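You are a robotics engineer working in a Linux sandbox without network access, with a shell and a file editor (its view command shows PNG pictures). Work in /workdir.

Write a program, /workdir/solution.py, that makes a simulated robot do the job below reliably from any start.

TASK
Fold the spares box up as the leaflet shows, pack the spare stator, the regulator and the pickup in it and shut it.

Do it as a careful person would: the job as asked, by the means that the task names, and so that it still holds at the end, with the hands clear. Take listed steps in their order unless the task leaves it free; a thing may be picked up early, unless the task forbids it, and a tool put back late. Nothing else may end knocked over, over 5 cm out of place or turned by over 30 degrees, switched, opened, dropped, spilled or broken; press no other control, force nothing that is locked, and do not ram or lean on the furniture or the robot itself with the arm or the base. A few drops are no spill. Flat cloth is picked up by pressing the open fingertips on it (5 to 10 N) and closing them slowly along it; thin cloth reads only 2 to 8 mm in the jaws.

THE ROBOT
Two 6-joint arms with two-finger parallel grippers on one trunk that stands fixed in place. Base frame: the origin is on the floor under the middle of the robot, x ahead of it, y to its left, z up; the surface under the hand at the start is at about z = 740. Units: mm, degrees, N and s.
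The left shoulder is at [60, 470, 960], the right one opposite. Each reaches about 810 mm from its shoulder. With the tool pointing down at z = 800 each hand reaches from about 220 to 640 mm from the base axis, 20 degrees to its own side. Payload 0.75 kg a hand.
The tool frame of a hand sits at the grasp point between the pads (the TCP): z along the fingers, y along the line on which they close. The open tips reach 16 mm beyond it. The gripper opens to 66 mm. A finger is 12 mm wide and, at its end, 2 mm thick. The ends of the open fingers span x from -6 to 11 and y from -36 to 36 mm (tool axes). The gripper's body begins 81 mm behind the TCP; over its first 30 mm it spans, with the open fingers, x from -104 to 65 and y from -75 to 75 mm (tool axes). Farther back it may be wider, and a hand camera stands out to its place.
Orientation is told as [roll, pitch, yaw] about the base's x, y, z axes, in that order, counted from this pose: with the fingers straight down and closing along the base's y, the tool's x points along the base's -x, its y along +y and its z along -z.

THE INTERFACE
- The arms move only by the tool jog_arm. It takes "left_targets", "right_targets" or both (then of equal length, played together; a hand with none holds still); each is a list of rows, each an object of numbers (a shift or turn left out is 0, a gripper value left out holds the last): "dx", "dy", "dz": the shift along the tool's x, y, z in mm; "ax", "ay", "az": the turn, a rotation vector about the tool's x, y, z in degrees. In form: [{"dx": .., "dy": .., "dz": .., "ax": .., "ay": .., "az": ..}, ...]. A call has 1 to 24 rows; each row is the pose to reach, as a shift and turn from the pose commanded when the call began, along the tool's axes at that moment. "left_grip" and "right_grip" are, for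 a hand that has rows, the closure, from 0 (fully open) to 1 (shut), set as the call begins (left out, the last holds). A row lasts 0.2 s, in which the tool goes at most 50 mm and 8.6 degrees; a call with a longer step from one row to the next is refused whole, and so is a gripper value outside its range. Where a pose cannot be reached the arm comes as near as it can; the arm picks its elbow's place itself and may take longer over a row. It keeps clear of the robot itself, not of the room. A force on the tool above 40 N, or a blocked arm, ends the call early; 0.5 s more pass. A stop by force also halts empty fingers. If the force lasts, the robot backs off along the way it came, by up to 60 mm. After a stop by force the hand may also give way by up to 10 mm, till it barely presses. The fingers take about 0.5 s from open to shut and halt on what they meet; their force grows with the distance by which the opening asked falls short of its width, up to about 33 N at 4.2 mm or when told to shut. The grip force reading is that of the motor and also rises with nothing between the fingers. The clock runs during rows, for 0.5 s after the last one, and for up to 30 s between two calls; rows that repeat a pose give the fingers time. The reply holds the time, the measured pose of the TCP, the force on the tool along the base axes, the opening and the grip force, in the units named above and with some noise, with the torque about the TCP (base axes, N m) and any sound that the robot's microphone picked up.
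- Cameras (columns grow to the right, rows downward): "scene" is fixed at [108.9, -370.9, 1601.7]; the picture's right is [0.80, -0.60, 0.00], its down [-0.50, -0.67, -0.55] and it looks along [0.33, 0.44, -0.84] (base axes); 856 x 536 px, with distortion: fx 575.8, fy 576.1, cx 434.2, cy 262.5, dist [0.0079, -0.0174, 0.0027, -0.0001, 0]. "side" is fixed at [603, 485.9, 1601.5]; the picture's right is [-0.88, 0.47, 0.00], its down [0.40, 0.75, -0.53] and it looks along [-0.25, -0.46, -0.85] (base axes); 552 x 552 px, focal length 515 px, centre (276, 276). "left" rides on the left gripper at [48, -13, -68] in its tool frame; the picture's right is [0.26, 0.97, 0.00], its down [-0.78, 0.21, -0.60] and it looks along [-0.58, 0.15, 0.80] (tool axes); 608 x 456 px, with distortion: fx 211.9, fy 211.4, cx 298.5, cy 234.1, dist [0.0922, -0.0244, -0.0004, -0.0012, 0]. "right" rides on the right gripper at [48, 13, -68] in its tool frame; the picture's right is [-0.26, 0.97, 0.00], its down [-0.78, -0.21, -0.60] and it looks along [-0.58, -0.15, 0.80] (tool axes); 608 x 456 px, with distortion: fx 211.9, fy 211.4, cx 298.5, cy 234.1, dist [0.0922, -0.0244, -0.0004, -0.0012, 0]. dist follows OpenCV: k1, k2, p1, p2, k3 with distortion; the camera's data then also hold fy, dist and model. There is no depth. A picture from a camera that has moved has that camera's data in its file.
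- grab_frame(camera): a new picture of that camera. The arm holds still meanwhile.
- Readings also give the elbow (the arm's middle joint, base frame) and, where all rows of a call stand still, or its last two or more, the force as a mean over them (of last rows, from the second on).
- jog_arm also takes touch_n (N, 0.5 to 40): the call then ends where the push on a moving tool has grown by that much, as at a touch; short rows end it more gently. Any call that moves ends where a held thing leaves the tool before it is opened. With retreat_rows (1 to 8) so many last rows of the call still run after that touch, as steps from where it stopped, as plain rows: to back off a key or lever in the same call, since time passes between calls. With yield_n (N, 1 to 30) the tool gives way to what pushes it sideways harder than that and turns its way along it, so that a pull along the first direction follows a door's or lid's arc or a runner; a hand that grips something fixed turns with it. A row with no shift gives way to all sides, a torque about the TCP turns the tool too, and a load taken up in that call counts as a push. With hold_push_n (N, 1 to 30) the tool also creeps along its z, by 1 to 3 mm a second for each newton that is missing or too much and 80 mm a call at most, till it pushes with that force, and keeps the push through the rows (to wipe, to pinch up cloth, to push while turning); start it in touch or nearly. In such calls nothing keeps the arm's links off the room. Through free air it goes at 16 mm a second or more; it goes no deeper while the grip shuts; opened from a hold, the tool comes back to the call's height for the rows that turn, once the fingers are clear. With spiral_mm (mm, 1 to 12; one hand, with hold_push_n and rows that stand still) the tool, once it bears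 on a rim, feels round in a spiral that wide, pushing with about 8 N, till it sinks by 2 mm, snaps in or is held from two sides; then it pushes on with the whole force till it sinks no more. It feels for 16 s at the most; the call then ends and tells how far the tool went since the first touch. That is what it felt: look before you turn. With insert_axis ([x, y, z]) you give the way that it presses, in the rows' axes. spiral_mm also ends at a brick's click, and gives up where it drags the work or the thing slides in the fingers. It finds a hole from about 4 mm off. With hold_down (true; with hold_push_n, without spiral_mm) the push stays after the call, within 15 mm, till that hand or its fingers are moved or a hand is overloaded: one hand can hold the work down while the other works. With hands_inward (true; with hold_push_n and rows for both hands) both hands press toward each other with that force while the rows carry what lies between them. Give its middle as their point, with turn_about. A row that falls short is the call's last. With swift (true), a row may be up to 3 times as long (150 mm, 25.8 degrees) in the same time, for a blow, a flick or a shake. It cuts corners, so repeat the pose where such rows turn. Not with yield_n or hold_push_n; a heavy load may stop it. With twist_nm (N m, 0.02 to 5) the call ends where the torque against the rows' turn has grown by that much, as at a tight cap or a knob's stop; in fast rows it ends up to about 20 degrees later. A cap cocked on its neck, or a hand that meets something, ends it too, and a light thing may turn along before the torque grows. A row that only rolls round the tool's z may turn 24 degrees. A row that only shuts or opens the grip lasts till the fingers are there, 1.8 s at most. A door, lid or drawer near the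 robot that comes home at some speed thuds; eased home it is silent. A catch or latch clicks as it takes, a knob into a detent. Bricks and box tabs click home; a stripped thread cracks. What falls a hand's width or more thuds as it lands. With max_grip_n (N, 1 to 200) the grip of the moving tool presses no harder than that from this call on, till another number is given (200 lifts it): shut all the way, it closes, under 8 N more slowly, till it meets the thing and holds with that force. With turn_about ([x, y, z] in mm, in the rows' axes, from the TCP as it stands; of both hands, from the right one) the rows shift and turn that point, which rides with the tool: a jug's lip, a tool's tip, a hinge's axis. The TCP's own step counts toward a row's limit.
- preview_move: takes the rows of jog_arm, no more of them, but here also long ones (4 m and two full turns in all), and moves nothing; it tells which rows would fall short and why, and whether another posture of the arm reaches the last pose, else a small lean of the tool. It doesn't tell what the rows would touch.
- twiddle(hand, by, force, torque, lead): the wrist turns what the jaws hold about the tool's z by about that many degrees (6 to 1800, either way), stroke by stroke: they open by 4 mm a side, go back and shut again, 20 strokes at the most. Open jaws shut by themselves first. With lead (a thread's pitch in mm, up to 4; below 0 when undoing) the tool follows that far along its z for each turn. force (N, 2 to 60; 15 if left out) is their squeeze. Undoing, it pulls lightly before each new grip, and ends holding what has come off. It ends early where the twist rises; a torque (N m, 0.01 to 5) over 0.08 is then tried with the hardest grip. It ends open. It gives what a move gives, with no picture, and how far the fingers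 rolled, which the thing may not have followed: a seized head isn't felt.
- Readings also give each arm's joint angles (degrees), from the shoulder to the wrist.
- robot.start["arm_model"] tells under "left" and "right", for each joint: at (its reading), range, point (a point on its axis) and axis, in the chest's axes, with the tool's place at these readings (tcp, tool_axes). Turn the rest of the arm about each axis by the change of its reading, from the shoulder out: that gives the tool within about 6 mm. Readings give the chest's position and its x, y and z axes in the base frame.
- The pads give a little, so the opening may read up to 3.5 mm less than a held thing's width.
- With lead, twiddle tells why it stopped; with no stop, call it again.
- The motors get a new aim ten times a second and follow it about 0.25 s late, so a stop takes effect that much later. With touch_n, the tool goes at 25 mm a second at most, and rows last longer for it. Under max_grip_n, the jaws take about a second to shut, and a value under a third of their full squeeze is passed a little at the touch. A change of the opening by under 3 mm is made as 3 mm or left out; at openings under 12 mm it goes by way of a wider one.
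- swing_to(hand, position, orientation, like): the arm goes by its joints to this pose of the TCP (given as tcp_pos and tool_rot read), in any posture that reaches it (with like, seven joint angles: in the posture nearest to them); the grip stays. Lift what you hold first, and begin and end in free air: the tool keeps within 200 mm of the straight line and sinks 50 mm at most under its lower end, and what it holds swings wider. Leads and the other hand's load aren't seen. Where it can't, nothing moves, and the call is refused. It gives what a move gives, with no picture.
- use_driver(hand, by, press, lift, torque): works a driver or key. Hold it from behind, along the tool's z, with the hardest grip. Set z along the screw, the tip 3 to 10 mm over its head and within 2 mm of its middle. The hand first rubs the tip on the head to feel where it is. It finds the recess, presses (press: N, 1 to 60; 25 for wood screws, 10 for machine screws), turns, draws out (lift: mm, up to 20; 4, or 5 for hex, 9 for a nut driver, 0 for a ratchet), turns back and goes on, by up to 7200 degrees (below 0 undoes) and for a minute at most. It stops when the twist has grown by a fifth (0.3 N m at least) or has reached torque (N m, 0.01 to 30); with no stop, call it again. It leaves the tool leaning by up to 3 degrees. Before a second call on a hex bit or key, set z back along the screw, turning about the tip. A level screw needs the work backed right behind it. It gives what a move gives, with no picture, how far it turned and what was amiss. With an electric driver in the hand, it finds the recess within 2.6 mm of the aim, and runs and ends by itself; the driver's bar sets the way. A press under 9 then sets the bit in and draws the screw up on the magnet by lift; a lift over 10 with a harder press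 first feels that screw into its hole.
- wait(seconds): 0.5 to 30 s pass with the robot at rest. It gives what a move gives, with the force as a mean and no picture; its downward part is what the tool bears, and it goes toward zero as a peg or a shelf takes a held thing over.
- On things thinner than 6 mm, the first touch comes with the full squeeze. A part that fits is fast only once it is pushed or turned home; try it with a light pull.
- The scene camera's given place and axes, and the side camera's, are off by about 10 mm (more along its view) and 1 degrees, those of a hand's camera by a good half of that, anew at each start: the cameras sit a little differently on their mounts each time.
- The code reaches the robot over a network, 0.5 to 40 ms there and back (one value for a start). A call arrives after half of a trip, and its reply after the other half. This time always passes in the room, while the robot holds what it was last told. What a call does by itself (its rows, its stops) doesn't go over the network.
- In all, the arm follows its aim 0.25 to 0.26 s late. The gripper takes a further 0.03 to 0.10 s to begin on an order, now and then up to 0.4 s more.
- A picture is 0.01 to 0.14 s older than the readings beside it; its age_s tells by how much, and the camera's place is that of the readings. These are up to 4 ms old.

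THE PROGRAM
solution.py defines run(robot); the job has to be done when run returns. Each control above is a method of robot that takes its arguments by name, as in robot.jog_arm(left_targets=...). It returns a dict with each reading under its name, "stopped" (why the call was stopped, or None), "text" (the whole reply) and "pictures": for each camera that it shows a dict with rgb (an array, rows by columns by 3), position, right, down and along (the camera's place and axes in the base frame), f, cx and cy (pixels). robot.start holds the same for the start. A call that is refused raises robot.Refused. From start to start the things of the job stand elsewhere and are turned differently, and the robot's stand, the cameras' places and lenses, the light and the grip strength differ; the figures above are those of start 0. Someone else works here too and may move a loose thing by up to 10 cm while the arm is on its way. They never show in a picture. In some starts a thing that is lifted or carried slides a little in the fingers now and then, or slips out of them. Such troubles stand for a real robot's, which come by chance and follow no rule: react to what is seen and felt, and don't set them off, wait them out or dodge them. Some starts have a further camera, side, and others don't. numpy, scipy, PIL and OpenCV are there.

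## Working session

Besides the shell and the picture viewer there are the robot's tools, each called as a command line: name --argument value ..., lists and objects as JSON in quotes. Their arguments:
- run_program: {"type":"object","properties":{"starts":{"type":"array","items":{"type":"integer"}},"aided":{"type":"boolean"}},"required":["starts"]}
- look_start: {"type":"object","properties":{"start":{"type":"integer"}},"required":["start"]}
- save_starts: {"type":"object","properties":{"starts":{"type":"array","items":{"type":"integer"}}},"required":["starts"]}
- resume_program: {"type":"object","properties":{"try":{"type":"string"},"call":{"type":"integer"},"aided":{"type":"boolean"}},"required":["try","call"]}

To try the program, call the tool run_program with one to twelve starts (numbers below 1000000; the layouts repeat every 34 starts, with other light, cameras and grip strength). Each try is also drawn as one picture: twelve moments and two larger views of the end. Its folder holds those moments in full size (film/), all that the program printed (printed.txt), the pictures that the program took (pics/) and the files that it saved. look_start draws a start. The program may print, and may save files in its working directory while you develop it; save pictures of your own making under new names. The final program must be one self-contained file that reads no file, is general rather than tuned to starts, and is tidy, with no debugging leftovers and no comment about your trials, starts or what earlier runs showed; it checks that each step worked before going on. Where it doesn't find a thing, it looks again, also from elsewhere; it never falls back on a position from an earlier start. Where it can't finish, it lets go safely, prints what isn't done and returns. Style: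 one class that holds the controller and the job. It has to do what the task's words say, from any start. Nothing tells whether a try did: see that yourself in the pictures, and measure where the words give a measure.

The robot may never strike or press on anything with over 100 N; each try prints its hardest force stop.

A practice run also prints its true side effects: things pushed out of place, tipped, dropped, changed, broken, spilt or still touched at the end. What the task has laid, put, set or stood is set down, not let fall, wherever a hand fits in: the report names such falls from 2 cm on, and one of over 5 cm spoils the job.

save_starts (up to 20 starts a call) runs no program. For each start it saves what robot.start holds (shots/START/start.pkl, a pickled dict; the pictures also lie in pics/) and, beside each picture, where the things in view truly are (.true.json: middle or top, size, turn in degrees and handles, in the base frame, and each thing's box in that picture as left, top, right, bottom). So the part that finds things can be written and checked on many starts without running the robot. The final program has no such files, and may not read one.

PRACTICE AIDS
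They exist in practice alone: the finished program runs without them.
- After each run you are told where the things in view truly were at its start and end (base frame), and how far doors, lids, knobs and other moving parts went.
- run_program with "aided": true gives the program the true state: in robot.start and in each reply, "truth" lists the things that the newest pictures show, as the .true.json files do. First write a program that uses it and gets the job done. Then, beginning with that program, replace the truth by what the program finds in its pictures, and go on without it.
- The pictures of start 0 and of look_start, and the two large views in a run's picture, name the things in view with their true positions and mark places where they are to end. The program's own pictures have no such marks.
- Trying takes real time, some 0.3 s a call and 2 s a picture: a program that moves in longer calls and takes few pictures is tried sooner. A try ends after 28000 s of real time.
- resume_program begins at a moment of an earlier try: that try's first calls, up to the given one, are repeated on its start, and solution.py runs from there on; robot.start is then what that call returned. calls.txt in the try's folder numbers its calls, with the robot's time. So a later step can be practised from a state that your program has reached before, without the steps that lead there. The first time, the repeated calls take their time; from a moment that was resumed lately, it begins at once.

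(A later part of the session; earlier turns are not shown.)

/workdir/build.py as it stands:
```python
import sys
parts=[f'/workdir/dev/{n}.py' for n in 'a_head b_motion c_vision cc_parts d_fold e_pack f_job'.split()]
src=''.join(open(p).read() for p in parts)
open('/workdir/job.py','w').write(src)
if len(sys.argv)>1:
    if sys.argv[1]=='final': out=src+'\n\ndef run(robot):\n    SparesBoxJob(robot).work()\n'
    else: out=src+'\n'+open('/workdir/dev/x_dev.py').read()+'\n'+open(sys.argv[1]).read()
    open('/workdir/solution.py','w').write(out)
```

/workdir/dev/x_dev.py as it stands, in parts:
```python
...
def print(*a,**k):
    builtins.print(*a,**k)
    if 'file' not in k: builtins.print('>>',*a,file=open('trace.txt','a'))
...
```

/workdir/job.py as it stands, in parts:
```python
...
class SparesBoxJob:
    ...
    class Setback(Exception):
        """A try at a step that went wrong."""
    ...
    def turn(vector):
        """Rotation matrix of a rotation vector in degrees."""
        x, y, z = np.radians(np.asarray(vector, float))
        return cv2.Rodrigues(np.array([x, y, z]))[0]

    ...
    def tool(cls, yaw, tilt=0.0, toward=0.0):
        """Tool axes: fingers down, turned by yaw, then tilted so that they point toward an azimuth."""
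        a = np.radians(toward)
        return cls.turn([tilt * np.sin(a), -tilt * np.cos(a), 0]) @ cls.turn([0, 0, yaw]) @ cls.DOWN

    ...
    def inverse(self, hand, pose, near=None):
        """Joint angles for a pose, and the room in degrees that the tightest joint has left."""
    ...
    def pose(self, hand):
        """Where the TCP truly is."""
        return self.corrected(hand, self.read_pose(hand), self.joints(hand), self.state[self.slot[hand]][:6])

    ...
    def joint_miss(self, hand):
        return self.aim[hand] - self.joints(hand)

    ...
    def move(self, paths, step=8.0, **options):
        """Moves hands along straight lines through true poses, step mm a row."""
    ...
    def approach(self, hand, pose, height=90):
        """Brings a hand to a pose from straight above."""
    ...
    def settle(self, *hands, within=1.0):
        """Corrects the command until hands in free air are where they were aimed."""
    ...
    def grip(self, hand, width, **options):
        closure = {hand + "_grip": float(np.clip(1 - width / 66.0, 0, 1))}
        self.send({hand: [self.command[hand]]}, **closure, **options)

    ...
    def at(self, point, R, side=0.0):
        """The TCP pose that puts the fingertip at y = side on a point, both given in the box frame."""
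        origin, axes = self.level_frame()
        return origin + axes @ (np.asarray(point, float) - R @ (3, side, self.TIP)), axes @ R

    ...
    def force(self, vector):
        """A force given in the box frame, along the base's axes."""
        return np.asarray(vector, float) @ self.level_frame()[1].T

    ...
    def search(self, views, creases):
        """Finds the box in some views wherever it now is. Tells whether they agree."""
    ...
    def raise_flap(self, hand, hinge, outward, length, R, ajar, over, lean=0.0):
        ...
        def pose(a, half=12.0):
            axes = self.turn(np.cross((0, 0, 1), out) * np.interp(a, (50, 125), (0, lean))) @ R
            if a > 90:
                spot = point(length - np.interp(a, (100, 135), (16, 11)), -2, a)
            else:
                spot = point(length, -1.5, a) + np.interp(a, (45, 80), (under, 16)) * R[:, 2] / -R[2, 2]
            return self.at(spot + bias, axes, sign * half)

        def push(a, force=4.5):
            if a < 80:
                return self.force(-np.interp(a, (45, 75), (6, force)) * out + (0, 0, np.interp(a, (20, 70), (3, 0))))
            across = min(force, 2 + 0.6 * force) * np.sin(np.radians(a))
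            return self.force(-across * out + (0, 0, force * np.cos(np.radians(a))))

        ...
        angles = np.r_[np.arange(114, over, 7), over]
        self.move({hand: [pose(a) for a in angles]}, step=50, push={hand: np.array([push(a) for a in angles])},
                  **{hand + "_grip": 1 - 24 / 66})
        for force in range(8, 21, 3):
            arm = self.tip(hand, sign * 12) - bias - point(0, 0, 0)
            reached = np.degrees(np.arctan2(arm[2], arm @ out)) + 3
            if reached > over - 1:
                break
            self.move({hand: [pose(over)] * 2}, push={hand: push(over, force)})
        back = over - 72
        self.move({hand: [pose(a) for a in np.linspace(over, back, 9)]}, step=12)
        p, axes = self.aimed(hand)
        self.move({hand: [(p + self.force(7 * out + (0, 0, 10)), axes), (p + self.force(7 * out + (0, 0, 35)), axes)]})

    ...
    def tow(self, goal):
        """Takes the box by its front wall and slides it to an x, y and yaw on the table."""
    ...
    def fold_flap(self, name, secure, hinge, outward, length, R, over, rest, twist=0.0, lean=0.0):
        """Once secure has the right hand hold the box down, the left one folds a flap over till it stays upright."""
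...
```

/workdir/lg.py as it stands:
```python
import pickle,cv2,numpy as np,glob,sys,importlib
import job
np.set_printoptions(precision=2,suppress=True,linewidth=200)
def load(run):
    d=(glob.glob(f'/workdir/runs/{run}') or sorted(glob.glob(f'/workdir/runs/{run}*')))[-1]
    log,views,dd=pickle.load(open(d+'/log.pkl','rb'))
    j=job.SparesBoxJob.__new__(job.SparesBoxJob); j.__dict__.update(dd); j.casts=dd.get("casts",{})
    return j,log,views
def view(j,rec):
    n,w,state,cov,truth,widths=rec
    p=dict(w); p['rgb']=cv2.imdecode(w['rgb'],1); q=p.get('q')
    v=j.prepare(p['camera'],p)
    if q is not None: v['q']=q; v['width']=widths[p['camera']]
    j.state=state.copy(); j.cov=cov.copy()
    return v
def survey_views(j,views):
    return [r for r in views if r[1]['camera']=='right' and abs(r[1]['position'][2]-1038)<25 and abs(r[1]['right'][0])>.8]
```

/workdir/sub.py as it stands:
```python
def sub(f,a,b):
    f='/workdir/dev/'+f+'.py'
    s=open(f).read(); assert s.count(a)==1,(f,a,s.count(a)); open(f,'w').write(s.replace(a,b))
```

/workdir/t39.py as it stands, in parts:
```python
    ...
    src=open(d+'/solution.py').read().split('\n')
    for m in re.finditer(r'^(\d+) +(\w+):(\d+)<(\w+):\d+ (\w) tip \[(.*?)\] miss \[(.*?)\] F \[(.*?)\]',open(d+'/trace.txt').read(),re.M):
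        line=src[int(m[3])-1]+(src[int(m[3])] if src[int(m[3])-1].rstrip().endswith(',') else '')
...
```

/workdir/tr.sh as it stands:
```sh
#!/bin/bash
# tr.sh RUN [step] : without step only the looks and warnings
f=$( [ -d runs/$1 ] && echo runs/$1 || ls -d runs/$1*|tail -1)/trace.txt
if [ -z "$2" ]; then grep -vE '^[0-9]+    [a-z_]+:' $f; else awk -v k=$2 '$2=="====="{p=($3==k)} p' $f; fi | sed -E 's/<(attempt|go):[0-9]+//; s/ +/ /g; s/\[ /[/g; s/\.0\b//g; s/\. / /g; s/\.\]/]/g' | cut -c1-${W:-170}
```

```bash
cd /workdir; cat cl.py | head -20; python3 cl.py 085_start214 143 150 l | cut -c1-170; python3 cl.py 085_start214 160 170 l | cut -c1-170; python3 cl.py 085_start214 160 170 r | cut -c1-170;  python3 cl.py 085_start207 301 306 l | cut -c1-170
```

```text
import pickle,numpy as np,sys,glob
np.set_printoptions(precision=1,suppress=True,linewidth=200)
d=(glob.glob('runs/'+sys.argv[1]) or sorted(glob.glob('runs/'+sys.argv[1]+'*')))[-1]
log,views,dd=pickle.load(open(d+'/log.pkl','rb'))
a,b=int(sys.argv[2]),int(sys.argv[3]); hs=sys.argv[4] if len(sys.argv)>4 else 'lr'
for n,name,kw,r,c in log:
    if a<=n<=b and name!='grab_frame':
        o=[n,name[:4],{k[0]+k[-4:]:(len(v) if 'targets' in k else np.round(v,2).tolist() if not isinstance(v,str) else v) for k,v in kw.items()}]
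        for h in('left','right'):
            if h[0] in hs: o+=[h[0].upper(),np.array(r[h+'_tcp_pos']),np.round(r[h+'_tool_rot']),'F',np.round(r[h+'_contact_force']),r[h+'_width']]+([np.round(r[h+'_joint angles'])] if 'q' in hs else [])
        print(' '.join(' '.join(str(x).split()) for x in o).replace('. ',' ').replace('.]',']').replace('[ ','['))
143 jog_ {'rgets': 2} L [447 74.7 799.7] [7 19 91] F [-4 3 1] 66.0
144 jog_ {'lgets': 3} L [448 75.4 757.7] [7 19 85] F [-4 4 2] 66.0
145 jog_ {'lgets': 1, 'lgrip': 0.0} L [448.8 74.8 758.3] [7 19 85] F [-4 3 1] 66.0
146 jog_ {'lgets': 1} L [449.8 75 758.2] [7 19 84] F [-5 3 2] 66.0
147 jog_ {'lgets': 1} L [448.9 76.5 757.5] [7 19 84] F [5 -4 -3] 66.0
148 jog_ {'lgets': 5} L [434.5 69.1 764.2] [7 19 84] F [10 -5 -1] 66.0
149 jog_ {'lgets': 13} L [394.1 70.6 794.5] [8 19 85] F [8 -4 -2] 66.0
150 jog_ {'lgets': 9, 'lgrip': 0.64} L [379.5 78.1 780.4] [5 20 84] F [3 -0 16] 24.4
161 jog_ {'rgets': 2} L [416.2 82.9 838.6] [8 18 85] F [1 0 -2] 24.8
162 jog_ {'rgets': 2} L [416.3 82.7 838.9] [8 18 85] F [1 0 -2] 24.8
163 jog_ {'lgets': 3} L [406.2 76.1 794.8] [7 18 85] F [1 -1 2] 24.8
164 jog_ {'lgets': 1, 'lgrip': 0.0} L [398.2 71.1 796.9] [7 18 84] F [-5 4 12] 64.4
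165 jog_ {'lgets': 1} L [397.9 71 796.7] [7 19 84] F [-3 0 11] 64.7
166 jog_ {'lgets': 1} L [398 71 796.8] [7 19 84] F [-11 4 9] 64.7
167 jog_ {'lgets': 1} L [399.2 71.2 796.7] [7 19 84] F [-11 4 10] 64.4
168 jog_ {'lgets': 1} L [401.8 71.3 797.5] [6 19 84] F [-11 2 12] 64.4
169 jog_ {'lgets': 5} L [385.5 75.7 784.9] [8 18 86] F [2 -2 -2] 66.0
170 jog_ {'lgets': 1} L [385.2 75.8 785 ] [9 18 86] F [1 -1 -2] 66.0
161 jog_ {'rgets': 2} R [301.4 43 762.2] [0 -30 89] F [-1 8 21] 66.0
162 jog_ {'rgets': 2} R [301.5 43 762.2] [0 -30 89] F [-1 8 29] 66.0
163 jog_ {'lgets': 3} R [301.5 43 762.2] [0 -30 89] F [-0 7 29] 66.0
164 jog_ {'lgets': 1, 'lgrip': 0.0} R [309.3 39.1 762.2] [-0 -30 88] F [1 6 29] 66.0
165 jog_ {'lgets': 1} R [309.3 39.1 762.3] [-0 -30 88] F [2 6 28] 65.7
166 jog_ {'lgets': 1} R [309.3 39.1 762.3] [-0 -30 88] F [2 5 28] 65.7
167 jog_ {'lgets': 1} R [309.5 39 762.3] [-0 -30 88] F [2 6 29] 65.7
168 jog_ {'lgets': 1} R [310.2 38.7 762.4] [-0 -30 88] F [2 6 28] 65.7
169 jog_ {'lgets': 5} R [310.3 38.5 762.3] [-0 -30 88] F [1 7 28] 65.7
170 jog_ {'lgets': 1} R [310.3 38.5 762.3] [-0 -30 88] F [1 6 28] 65.7
302 jog_ {'lgets': 7} L [341 119 800.1] [-0 -1 27] F [-2 5 12] 35.6
303 jog_ {'lgets': 1} L [341.9 118.5 799.2] [-0 -1 27] F [3 3 19] 35.4
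304 jog_ {'lgets': 1} L [341.9 118.5 799.1] [-0 -1 27] F [2 5 23] 35.4
305 jog_ {'lgets': 1} L [342 118.3 799.1] [-0 -1 28] F [2 8 28] 34.8
306 jog_ {'lgets': 1} L [342 118.3 799 ] [-0 -1 28] F [4 10 32] 34.8
```

```bash
cd /workdir; python3 - <<'E'
from sub import sub
sub('d_fold','''        self.approach(hand, (start[0] + self.force(10 * out), start[1]))
        self.grip(hand, 66)
''','''        self.grip(hand, 66)
        self.approach(hand, (start[0] + self.force(10 * out), start[1]))
''')
sub('d_fold','''        self.move({hand: [pose(over - 75, 83, 50)]}, step=20)
''','''        # Only from the ear's outer, blue side can the camera tell how far it is turned.
        p, R = pose(over - 75, 83, 50)
        self.move({hand: [(p, R), (p + self.force((0, 65 * end, 5)), R)]}, step=20)
''')
sub('b_motion','''            for hand in hands:
                miss = self.joint_miss(hand)
''','''            for hand in hands:
                if np.linalg.norm(self.miss(hand)) > 4 and np.linalg.norm(self.reading[hand + "_contact_force"]) > 12:
                    raise self.Setback(f"the {hand} hand has met something")
                miss = self.joint_miss(hand)
''')
E
W=175 ./tr.sh 085_start224 14 | grep -vE "tow:" | head -50; W=175 ./tr.sh 083_start122 14 | grep -A22 "start_flap:10" | grep -A12 "L fold_flap" | head -30
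```

```text
551 ===== 14 fold the lid's flap and wings ('wing-',) 791.3 29:49
572 L hold:960<secure:1590 2 317 0.78 [442.2 -101.2 3.2] [441, -98] 4 
573 touch_down:931<hold:961 r tip [20.2 173.3 19.1] miss [-0.4 0.7 -2.4] F [-3 -3 1] w 66.1
574 touch_down:934<hold:961 r tip [19 173.3 7.5] miss [0.8 0.6 1.3] F [-3 -4 6] w 65.7
575 bear:944<hold:962 r tip [19.2 173.1 6.9] miss [-0.2 0.2 0.6] F [4 6 12] w 66.1
576 bear:944<fold_flap:1515 r tip [19 172.9 6.3] miss [-0 0.1 0.5] F [7 4 28] w 65.7
581 L start_flap:1014<fold_flap:1517 2 103 0.87 [441.7 -100.8 3.1] [442, -97] 4 
582 touch_down:931<start_flap:1015 l tip [-106.1 204.3 17.1] miss [-2 -2 -0.7] F [-2 1 2] w 66.1
585 touch_down:934<start_flap:1015 l tip [-109.1 202.8 6.7] miss [1 -0.5 1.7] F [0 -1 2] w 66.1
586 touch_down:934<start_flap:1015 l tip [-109.3 202.9 5.6] miss [1.1 -0.6 -1.2] F [-2 7 13] w 66.1
587 start_flap:1020<fold_flap:1517 l tip [-102.2 204 5.9] miss [-0.9 -1.7 -0.2] F [-13 1 7] w 66.1
588 start_flap:1024<fold_flap:1517 l tip [-102.1 204.1 5.8] miss [-1 -1.8 -0.1] F [-15 3 7] w 66.1
589 start_flap:1027<fold_flap:1517 l tip [-92.8 203.5 33.9] miss [1.1 -1.1 2.9] F [-10 -1 -1] w 66.1
590 start_flap:1029<fold_flap:1517 l tip [-107.6 203 54.2] miss [-0.5 -0.7 -0.4] F [3 -2 -1] w 66.1
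594 L fold_flap:1518<fold_lid_edge:1594 4 529 0.73 [442.7 -100.4 3.4] [442, -97] 4 wing-=14/15
595 bear:944<fold_flap:1515 r tip [14.4 169 6.8] miss [3.7 2.5 -0.6] F [9 8 18] w 65.4
596 bear:947<fold_flap:1515 r tip [13.7 168.7 6.4] miss [4.4 2.9 -0.2] F [10 10 28] w 64.6
602 raise_flap:1056<fold_flap:1520 l tip [-103.8 203.6 5.8] miss [3.7 -1.2 0.9] F [-12 7 8] w 66.1
603 raise_flap:1058<fold_flap:1520 l tip [-64.9 201.6 33.6] miss [-2.5 -1.6 -0.1] F [-7 3 3] w 66.1
604 raise_flap:1060<fold_flap:1520 l tip [-54 203.7 9.9] miss [5.8 1.7 0.9] F [-8 6 14] w 24.7
605 raise_flap:1067<fold_flap:1520 l tip [-53.9 203.6 9.9] miss [5.7 1.8 0.9] F [-6 4 18] w 24.7
606 raise_flap:1067<fold_flap:1520 l tip [-53.9 203.5 9.8] miss [5.7 1.8 0.9] F [-8 4 21] w 24.7
607 raise_flap:1067<fold_flap:1520 l tip [-53.9 203.5 9.8] miss [5.8 1.8 0.9] F [-7 2 22] w 24.7
608 raise_flap:1067<fold_flap:1520 l tip [-53.7 203.5 9.7] miss [5.5 1.9 1 ] F [-8 4 28] w 25.1
609 raise_flap:1069<fold_flap:1520 l tip [-75.8 205.2 33 ] miss [-0.9 0.2 -0.9] F [3 -3 -2] w 23.9
610 raise_flap:1071<fold_flap:1520 l tip [-82.9 205.6 66.7] miss [-0.7 -0.4 0.4] F [0 -0 -3] w 23.9
615 L fold_flap:1522<fold_lid_edge:1594 4 573 0.75 [439.7 -104.1 3.6] [439, -101] 4 wing-=99/100
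638 L fold_flap:1517<fold_lid_edge:1593 4 470 0.67 [438.9 -106.1 3.8] [438, -102] 5 wing-=8/9
639 bear:943<fold_flap:1514 r tip [16.5 172.2 7 ] miss [3.6 2.9 -0.1] F [9 7 17] w 65
640 bear:946<fold_flap:1514 r tip [16.4 171.9 6.6] miss [3.6 3.2 0.3] F [8 8 29] w 64.7
643 raise_flap:1055<fold_flap:1519 l tip [-105.3 203.8 2.7] miss [3.9 0.4 -0.3] F [-11 6 7] w 65.9
644 raise_flap:1057<fold_flap:1519 l tip [-67 200.9 29.8] miss [-0.6 -0.8 -0.4] F [-8 4 4] w 65.9
645 raise_flap:1059<fold_flap:1519 l tip [-53.9 204.3 10.9] miss [5.7 1.1 -4.4] F [-10 11 22] w 25.3
646 raise_flap:1066<fold_flap:1519 l tip [-53.9 204.2 10.8] miss [5.6 1.2 -4.3] F [-10 7 25] w 25.3
647 raise_flap:1066<fold_flap:1519 l tip [-53.7 204.1 10.8] miss [5.5 1.2 -4.4] F [-10 9 29] w 25.5
648 raise_flap:1066<fold_flap:1519 l tip [-53.8 204.1 10.7] miss [5.5 1.3 -4.3] F [-11 9 29] w 25.3
649 raise_flap:1066<fold_flap:1519 l tip [-53.7 204.1 10.7] miss [5.4 1.2 -4.3] F [-12 8 33] w 25.3
650 # ['stops so far: 1, the hardest at 40 N', 'stopped in row 2 (left hand): the force on the tool passed its limit at 40 N (the readings are from after the stop); the comman
>> Trying to fold the lid's flap and wings: stopped in row 2 (left hand): the force on the tool passed its limit at 40 N (the readings are from after the stop); the commanded 
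650 LETGO None
```

```bash
cd /workdir; awk 'NR>=555 && NR<=720 {printf "%s:%s%s ", $1, substr($4,1,1), ($4=="jog_arm"? sprintf("%.1f",$2-t):""); t=$2}' runs/084_start224/calls.txt; echo; head -3 runs/084_start224/calls.txt; python3 - <<'E'
import pickle
log=pickle.load(open('/workdir/runs/085_start224/log.pkl','rb'))[0]
t=0
for e in log:
    if 560<=e[0]<=612: print(f"{e[0]}:{e[1][0]}"+(f"{e[3]['time_s']-t:.1f}" if e[1][0]=='j' else ''),end=' ')
    t=e[3].get('time_s',t)
E
```

```text
555:j776.4 556:j2.3 557:j1.7 558:j0.9 559:g 560:g 561:g 562:g 563:j4.5 564:j1.7 565:j0.9 566:j3.8 567:j0.7 568:g 569:g 570:j2.5 571:j0.9 572:j3.4 573:j0.7 574:j0.9 575:j1.3 576:g 577:g 578:g 579:g 580:j4.6 581:j0.9 582:j0.9 583:g 584:g 585:j2.8 586:j0.9 587:j1.1 588:j0.9 589:j0.9 590:j0.9 591:j2.3 592:j1.0 593:j0.9 594:g 595:g 596:j2.3 597:j0.7 598:j1.1 599:j0.9 600:j1.1 601:j1.0 602:j5.1 603:j1.7 604:g 605:g 606:g 607:g 608:j2.4 609:j0.9 610:j1.3 611:j0.7 612:j0.7 613:j1.5 614:j3.6 615:j1.0 616:j1.7 617:j0.9 618:s 619:j2.3 620:j1.9 621:j1.2 622:s 623:j4.2 624:g 625:g 626:g 627:g 628:j4.7 629:j3.8 630:j0.8 631:g 632:g 633:j2.5 634:j0.9 635:j1.1 636:j1.0 637:j1.3 638:g 639:g 640:g 641:g 642:j4.7 643:j0.8 644:j0.9 645:g 646:g 647:j2.9 648:j0.9 649:j1.0 650:j0.9 651:j2.5 652:j1.6 653:j0.9 654:j0.7 655:j0.7 656:j0.7 657:j0.9 658:j1.5 659:j3.1 660:j2.0 661:j1.7 662:j1.1 663:s 664:j2.5 665:j1.7 666:j1.2 667:s 668:j4.2 669:g 670:g 671:g 672:g 673:j8.2 674:j0.7 675:j0.7 676:g 677:g 678:j2.9 679:j0.9 680:j0.8 681:j0.9 682:j0.9 683:j2.3 684:j1.5 685:j1.5 686:j0.8 687:j0.7 688:j0.7 689:j0.7 690:j1.6 691:j3.3 692:j2.1 693:j1.7 694:j1.1 695:s 696:j2.1 697:j1.8 698:j1.0 699:s 700:j4.2 701:g 702:g 703:g 704:g 705:j4.6 706:j3.8 707:j0.7 708:g 709:g 710:j2.5 711:j0.9 712:j1.1 713:j0.9 714:j1.3 715:g 716:g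 717:g 718:g 719:j4.6 720:j0.8 
1 0.8 s swing_to
2 3.5 s jog_arm
3 4.3 s swing_to
560:j0.9 561:j3.2 562:j0.9 563:j1.3 564:g 565:g 566:g 567:g 568:j5.0 569:j1.0 570:j0.9 571:g 572:g 573:j3.1 574:j0.9 575:j0.9 576:j1.4 577:j2.4 578:j1.0 579:j0.9 580:g 581:g 582:j2.5 583:j0.8 584:j0.7 585:j1.1 586:j1.0 587:j1.3 588:j1.0 589:j5.2 590:j1.5 591:g 592:g 593:g 594:g 595:j2.7 596:j0.9 597:j1.1 598:j0.8 599:j0.7 600:j0.7 601:j0.7 602:j1.6 603:j3.3 604:j2.6 605:j1.0 606:j0.9 607:j0.9 608:j1.0 609:j2.3 610:j1.8 611:j0.9 612:g 
```

View /workdir/runs/084_start224/film.png

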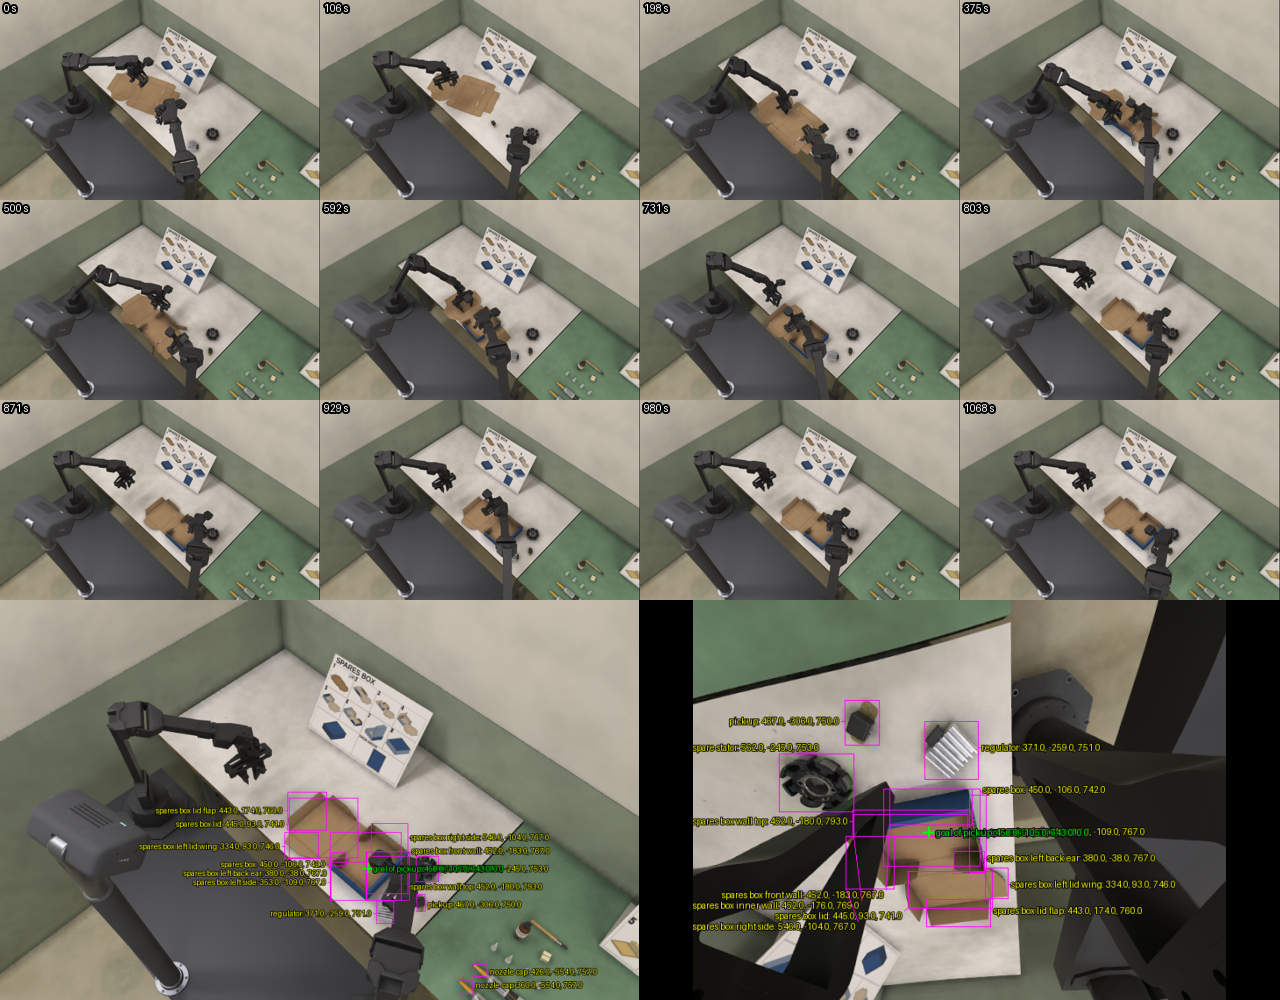

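```bash
cd /workdir; cat > solution.py <<'E'
import cv2,numpy as np
def run(robot):
    s=robot.start; print({k:v for k,v in s.items() if k.startswith(('left_','right_'))})
    ims=[]
    for c in ('left','right','scene'):
        r=robot.grab_frame(camera=c); im=r['pictures'][c]['rgb'][...,::-1]
        if c=='scene': im=cv2.resize(im[100:328,250:554],(608,456))
        ims.append(im)
        print([(t['name'],t.get('now'),t['centre']) for t in r['truth'] if 'wing' in t['name'] or t['name']=='spares box'])
    cv2.imwrite('/workdir/m.png',np.hstack(ims))
E
```

```text
(no output)
```

resume_program --try "084_start224" --call 658 --aided true

```text
start 224: the program ran to its end; ended at 900 s after 3 calls; force stops 1, the hardest at 40 N; side effects: kit box lid is still touched; picture: runs/086_start224/film.png
truly, at the start (base frame, mm): spares box middle [498.0, 253.0, 741.0], turned 22.0 degrees; spare stator middle [562.0, -245.0, 753.0], turned 39.0 degrees; spares box inside top [498.0, 255.0, 743.0], turned 22.0 degrees; regulator middle [419.0, -214.0, 751.0], turned 35.0 degrees; pickup middle [443.0, -17.0, 750.0], turned -108.0 degrees; spares box left side middle [385.0, 207.0, 741.0], turned to 0.0 degrees (shut 90.0, open 0.0); spares box left back ear middle [347.0, 301.0, 741.0], turned to 0.0 degrees (shut 90.0, open 0.0); spares box left front ear middle [425.0, 112.0, 741.0], turned to -0.0 degrees (shut 90.0, open 0.0); spares box back wall middle [460.0, 348.0, 741.0], turned to -0.0 degrees (shut 90.0, open 0.0); spares box front wall middle [537.0, 159.0, 741.0], turned to -0.0 degrees (shut 90.0, open 0.0); spares box left lid wing middle [318.0, 398.0, 741.0], turned to 0.0 degrees (shut 90.0, open 0.0); spares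 box wall top middle [548.0, 132.0, 741.0], turned to -0.0 degrees (shut 90.0, open 0.0); spares box inner wall middle [559.0, 106.0, 741.0], turned to -0.0 degrees (shut 90.0, open 0.0); spares box lid middle [423.0, 438.0, 741.0], turned to 0.0 degrees (shut 90.0, open 0.0); spares box right side middle [611.0, 300.0, 741.0], turned to 0.0 degrees (shut 90.0, open 0.0); spares box right back ear middle [573.0, 394.0, 741.0], turned to 0.0 degrees (shut 90.0, open 0.0)
truly, at the end (base frame, mm): spares box middle [446.0, -100.0, 742.0], turned 4.0 degrees; spare stator middle [562.0, -245.0, 753.0], turned 39.0 degrees; spares box inside top [446.0, -98.0, 743.0], turned 4.0 degrees; regulator middle [371.0, -259.0, 751.0], turned 34.0 degrees; pickup middle [467.0, -306.0, 750.0], turned -137.0 degrees; spares box left lid wing middle [321.0, 94.0, 744.0], turned to 8.5 degrees (shut 90.0, open 0.0); spares box lid middle [432.0, 99.0, 741.0], turned to 0.1 degrees (shut 90.0, open 0.0); spares box back wall middle [439.0, 2.0, 741.0], turned to -0.1 degrees (shut 90.0, open 0.0); spares box right lid wing middle [523.0, 108.0, 761.0], turned to 90.0 degrees (shut 90.0, open 0.0); spares box right back ear middle [509.0, -21.0, 767.0], turned to 88.5 degrees (shut 90.0, open 0.0); spares box lid flap middle [426.0, 179.0, 760.0], turned to 64.2 degrees (shut 90.0, open 0.0); spares box left back ear middle [373.0, -35.0, 767.0], turned to 96.1 degrees (shut 90.0, open 0.0); spares box right side middle [542.0, -93.0, 767.0], turned to 89.8 degrees (shut 90.0, open 0.0); spares box left side middle [350.0, -107.0, 767.0], turned to 89.9 degrees (shut 90.0, open 0.0); spares box inner wall middle [451.0, -170.0, 769.0], turned to 99.6 degrees (shut 90.0, open 0.0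); spares box wall top middle [451.0, -173.0, 793.0], turned to 79.5 degrees (shut 90.0, open 0.0)
truly, parts that move: spares box left side turns from 90 (shut) to 0 (open) degrees: 0 at the start, 0 to 161.8 on the way, 89.9 at the end; spares box left back ear turns from 90 (shut) to 0 (open) degrees: 0 at the start, -78.9 to 172 on the way, 96.1 at the end; spares box left front ear turns from 90 (shut) to 0 (open) degrees: -0 at the start, -78.9 to 163.5 on the way, 89.6 at the end; spares box back wall turns from 90 (shut) to 0 (open) degrees: -0 at the start, -2 to 0.3 on the way, -0.1 at the end; spares box front wall turns from 90 (shut) to 0 (open) degrees: -0 at the start, -2.1 to 90.6 on the way, 89.5 at the end; spares box left lid wing turns from 90 (shut) to 0 (open) degrees: 0 at the start, -0.1 to 39.3 on the way, 8.5 at the end; spares box wall top turns from 90 (shut) to 0 (open) degrees: -0 at the start, -0.4 to 98.5 on the way, 79.5 at the end; spares box inner wall turns from 90 (shut) to 0 (open) degrees: -0 at the start, -0 to 110.1 on the way, 99.6 at the end
{'left_tcp_pos': [331.6, 107.3, 760.6], 'left_tool_rot': [-3.6, 21.9, 97.4], 'left_contact_force': [-6.3, 4.8, 24.3], 'left_torque': [-0.1, 0.72, -0.07], 'left_width': 66.1, 'left_grasp_force': 0.8, 'left_joint angles': [49.3, 30.9, 0.0, 112.8, 29.4, 18.1, 120.8], 'left_elbow': [193.9, 313.8, 1187.1], 'right_tcp_pos': [444.8, 76.3, 754.0], 'right_tool_rot': [-6.7, -34.3, 100.2], 'right_contact_force': [3.9, 3.7, 26.0], 'right_torque': [0.13, 0.83, -0.09], 'right_width': 65.4, 'right_grasp_force': 0.0, 'right_joint angles': [48.5, 65.8, 0.0, 45.9, 31.3, 44.7, -67.6], 'right_elbow': [256.9, -247.0, 1029.0]}
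[('spares box', None, [446.0, -100.0, 742.0]), ('spares box left lid wing', 8.5, [321.0, 94.0, 744.0]), ('spares box right lid wing', 90.0, [523.0, 108.0, 761.0])]
[('spares box', None, [446.0, -100.0, 742.0]), ('spares box left lid wing', 8.5, [321.0, 94.0, 744.0]), ('spares box right lid wing', 90.0, [523.0, 108.0, 761.0])]
[('spares box', None, [446.0, -100.0, 742.0]), ('spares box left lid wing', 8.5, [321.0, 94.0, 744.0]), ('spares box right lid wing', 90.0, [523.0, 108.0, 761.0])]
```

View /workdir/m.png

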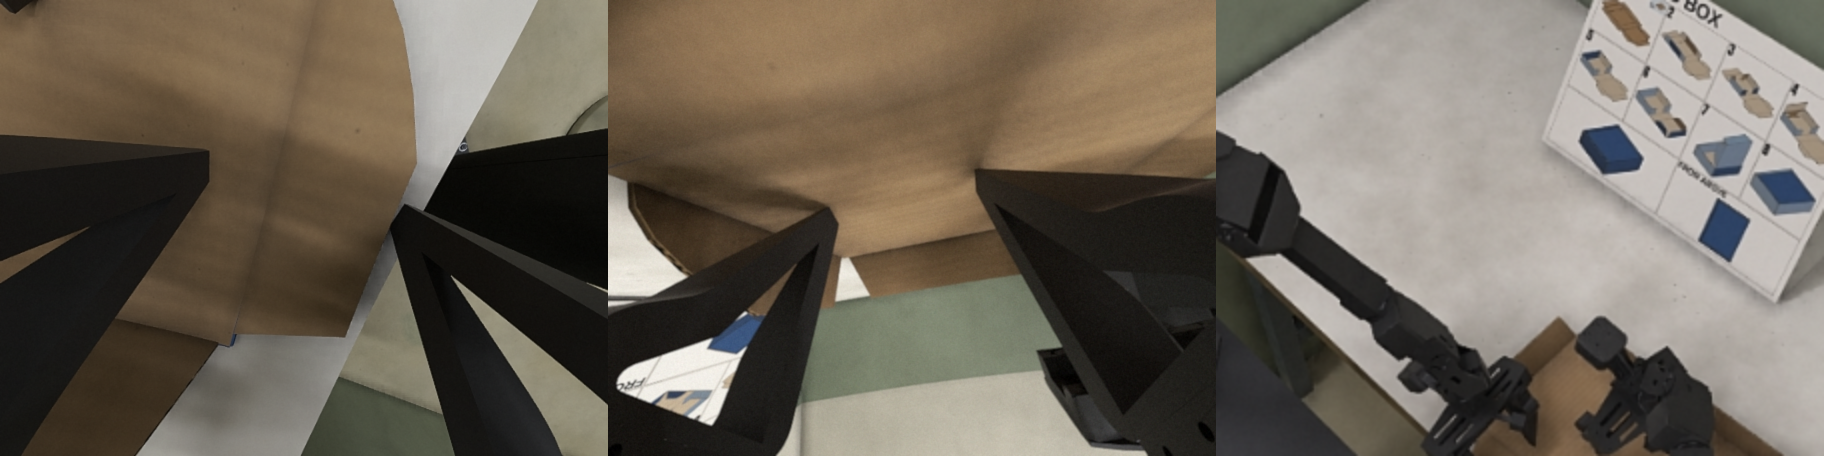

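```bash
cd /workdir; python3 - <<'E'
from sub import sub
sub('d_fold','''        self.approach(hand, (start[0] + self.force(10 * out), start[1]))
        self.settle(hand)
''','''        self.approach(hand, (start[0] + self.force(8 * out + (0, 0, 8)), start[1]))
        self.settle(hand)
        self.move({hand: [(start[0] + self.force(8 * out), start[1])]}, step=3, push={hand: (0, 0, -0.5)})
''')
sub('b_motion','''                if np.linalg.norm(self.miss(hand)) > 4 and np.linalg.norm(self.reading[hand + "_contact_force"]) > 12:
''','''                if np.linalg.norm(self.reading[hand + "_contact_force"]) > 16:
''')
E
python3 build.py; grep -h " edge " runs/08[35]*/trace.txt runs/07[68]*/trace.txt | awk '{print $3}' | sort -n | tr '\n' ' '; cat > t40.py <<'E'
from lg import *
j,log,views=load('085_start224')
for x,y,yaw in ((404,-80,3),(446,-106,3),(456,-110,3),(466,-110,3),(456,-110,0),(466,-110,0),(476,-110,3),(456,-100,0),(466,-100,0)):
    j.state[j.slot['place']]=x,y,yaw
    o=[]
    for z in (80,3):
        q,r=j.inverse('right',j.at((20,174,z),j.tool(90,37,90))); o+=[round(r,1),q.round()]
    print(x,y,yaw,'wing x',round(j.at((-143,205,0),np.eye(3))[0][0]+3),*o)
E
python3 t40.py; python3 - <<'E'
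import glob,re
# pressing rounds against the rest angle
for d in sorted(glob.glob('/workdir/runs/08[35]*')):
    t=open(d+'/trace.txt').read(); src=open(d+'/solution.py').read().split('\n')
    ln=[i+1 for i,l in enumerate(src) if 'push(over, force)' in l][0]
    o=[];n=0;z=[]
    for l in t.split('\n'):
        m=re.search(r'raise_flap:(\d+)<.*tip \[(.*?)\]',l)
        if m and int(m[1]) in(ln,ln-7): z.append(round(float(m[2].split()[2])))
        m=re.search(r'L fold_flap.* (side.|wing.|flap)=(\d+)/(\d+)',l)
        if m and z: o.append(f"{m[1]}{z}{m[3]}".replace(', ',',')); z=[]
    print(d[-7:],' '.join(x for x in o if not x.startswith('flap'))[:170])
E
```

```text
196.0 198.0 200.0 200.0 202.0 202.0 202.0 202.0 202.0 202.0 202.0 204.0 204.0 204.0 204.0 206.0 206.0 210.0 232.0 234.0 234.0 234.0 236.0 236.0 236.0 236.0 238.0 238.0 240.0 242.0 244.0 282.0 284.0 288.0 404 -80 3 wing x 250 14.6 [ 50.  55.  52.  33.  49. -59.] 6.7 [ 50.  63.  51.  37.  43. -65.]
446 -106 3 wing x 292 10.2 [ 46.  58.  46.  33.  54. -62.] 4.2 [ 46.  66.  46.  37.  48. -68.]
456 -110 3 wing x 302 8.1 [ 45.  59.  44.  33.  55. -62.] 2.9 [ 45.  67.  43.  36.  49. -68.]
466 -110 3 wing x 312 4.5 [ 44.  62.  38.  32.  58. -61.] 0.3 [ 44.  70.  38.  35.  52. -66.]
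456 -110 0 wing x 313 7.6 [ 44.  60.  43.  32.  54. -59.] 2.5 [ 44.  67.  43.  35.  48. -65.]
466 -110 0 wing x 323 4.0 [ 44.  62.  38.  31.  57. -58.] -0.1 [ 44.  70.  37.  34.  51. -63.]
476 -110 3 wing x 322 0.9 [ 43.  65.  32.  32.  61. -60.] -3.0 [ 43.  73.  31.  34.  55. -65.]
456 -100 0 wing x 313 4.1 [ 45.  62.  38.  31.  56. -57.] -0.1 [ 45.  70.  37.  34.  50. -62.]
466 -100 0 wing x 323 0.5 [ 44.  66.  31.  30.  59. -56.] -3.4 [ 44.  73.  30.  32.  53. -60.]
tart102 side+[30,28,26,20,19,19]90 side-[27,20,20,20,19,19]92 wing+[12]90 wing-[11]90
tart103 side+[29,27,22,19,19,18]91 side-[27,20,19,19]89 wing+[11]89 wing-[12]89
tart105 side+[29,27,25,20,19,19]90 side-[26,20,20,20,20,19]93 wing+[12]91 wing-[12]91
tart110 side+[28,27,25,19,18,18]90 side-[26,19,19,19,19,19]93 wing+[12]90 wing-[11]90
tart111 side+[35,32,30,24,24,24]91 side-[31,24,24,24,24,24]92 wing+[15]91 wing-[14]90
tart114 side+[29,27,25,20,19,18]90 side-[27,20,20]86 wing+[11]91 wing-[10]90
tart115 side+[31,28,24,20,20,20]91 side-[28,21,21,21,21,20]93 wing+[12]90 wing-[11]90
tart118 side+[28,26,24,19,18,18]91 side-[28,21,21,21,20,20]93 wing+[11]90 wing-[11]90
tart122 side+[29,27,26,22,19,18]90 side-[28,21,21,20,20,20]92 wing+[11]90
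tart129 side+[29,27,25,20,19,18]91 side-[29,22,21,21,21,20]92 wing+[12]90 wing-[12]90
tart132 side+[29,27,25,19,19,18]90 side-[26,20,19]86 wing+[11]90 wing-[11]89
tart135 side+[30,28,26,20,20,19]91 side-[27,21,21,21,20,20]93 wing+[12]91 wing-[12]90
tart207 side+[29,27,25,19,19,19]91 side-[26,19,19,19,19,19]93 wing+[12]90 wing-[11]89
tart210 side+[30,28,25,20,20]89 side-[27,20,20,20,20,20]93 wing+[12]90 wing-[11]90
tart214 side+[33,30,28,22]86 side+[9,9,9,9,9,9]80 side+[9]72 side+[9,9,9,9,9,9]71 side+[9]70 side+[9]70 side+[28,24,24,23,23]94 side-[28,22,21,21,21,21]93 wing+[14]90 wing-[12]90
tart221 side+[28,26,24,18,17,17]91 side-[25,20,20,19,19,19]94 wing+[11]90 wing-[11]90
tart224 side+[28,26,24,18,17,17]90 side-[23,21,20,20,20,20]93 wing+[11]91 wing-[10,10,10,10,10]100
tart234 side+[28,26,24,18,18,17]90 side-[28,21,21,20,20,20]93 wing+[11]90 wing-[12]90
```

```bash
cd /workdir; python3 - <<'E'
from sub import sub
sub('d_fold','if reached > over - 1:','if reached > min(over - 1, 168):')
sub('f_job','''            self.tow((x, -78 - 0.6 * max(0, x - 400), 3 * (s < 0)))''','''            self.tow((x, -78 - 0.6 * max(0, x - 400), (3 - (x - 404) / 10) * (s < 0)))''')
E
python3 build.py; cat > t40.py <<'E'
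from lg import *
j,log,views=load('085_start224')
R=j.turn([-22,0,0])@j.tool(90,7,0)
for x,y,yaw in ((404,-80,3),(446,-106,3),(446,-106,-1.2),(450,-108,-1.6),(450,-108,-5)):
    j.state[j.slot['place']]=x,y,yaw
    o=[j.inverse('right',j.at((20,174,3),j.tool(90,37,90)))[1]]
    for P,RR,sd in (((-140,205,0),j.turn([0,0,-7])@R,33),((-140,205,90),R,33),((-60,205,8),R,12),((-80,205,90),R,12)):
        sd*=np.sign(RR[:,1]@(-1,0,0)); o.append(j.inverse('left',j.at(P,RR,sd))[1])
    print(x,y,yaw,np.round(o,1))
E
python3 t40.py; for r in 231 234; do awk '{c[NR]=sprintf("%s:%s%s", $1, substr($4,1,1), ($4=="jog_arm"? sprintf("%.1f",$2-t):"")); t=$2; if($4=="swing_to" && NR>10 && !d){d=NR}} END{for(i=d-32;i<=d;i++)printf "%s ",c[i]; print ""}' runs/084_start$r/calls.txt; done
```

```text
404 -80 3 [ 6.7 43.2 39.1 41.  46.7]
446 -106 3 [ 4.2 38.2 41.4 35.4 46.9]
446 -106 -1.2 [ 3.8 37.4 51.  34.  46.5]
450 -108 -1.6 [ 3.3 36.9 50.2 33.3 45.7]
450 -108 -5 [ 3.  36.  49.2 31.9 44.2]
143:g 144:g 145:g 146:j5.6 147:j1.7 148:j1.6 149:j0.9 150:j0.8 151:g 152:g 153:j3.2 154:j1.2 155:j0.9 156:j1.1 157:j0.9 158:j2.3 159:j1.0 160:g 161:g 162:g 163:g 164:j2.2 165:j3.2 166:j0.9 167:j1.0 168:g 169:g 170:j2.4 171:j1.0 172:j1.0 173:j1.8 174:j1.2 175:s 
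398:j0.9 399:j0.9 400:j0.9 401:j1.8 402:j0.9 403:j1.1 404:g 405:g 406:j2.6 407:j0.7 408:j1.2 409:j0.9 410:j1.1 411:j1.0 412:j4.9 413:j1.6 414:g 415:g 416:g 417:g 418:j2.4 419:j0.9 420:j1.1 421:j0.8 422:j0.7 423:j0.7 424:j0.7 425:j0.8 426:j1.5 427:j3.2 428:j0.7 429:j1.8 430:s 
```

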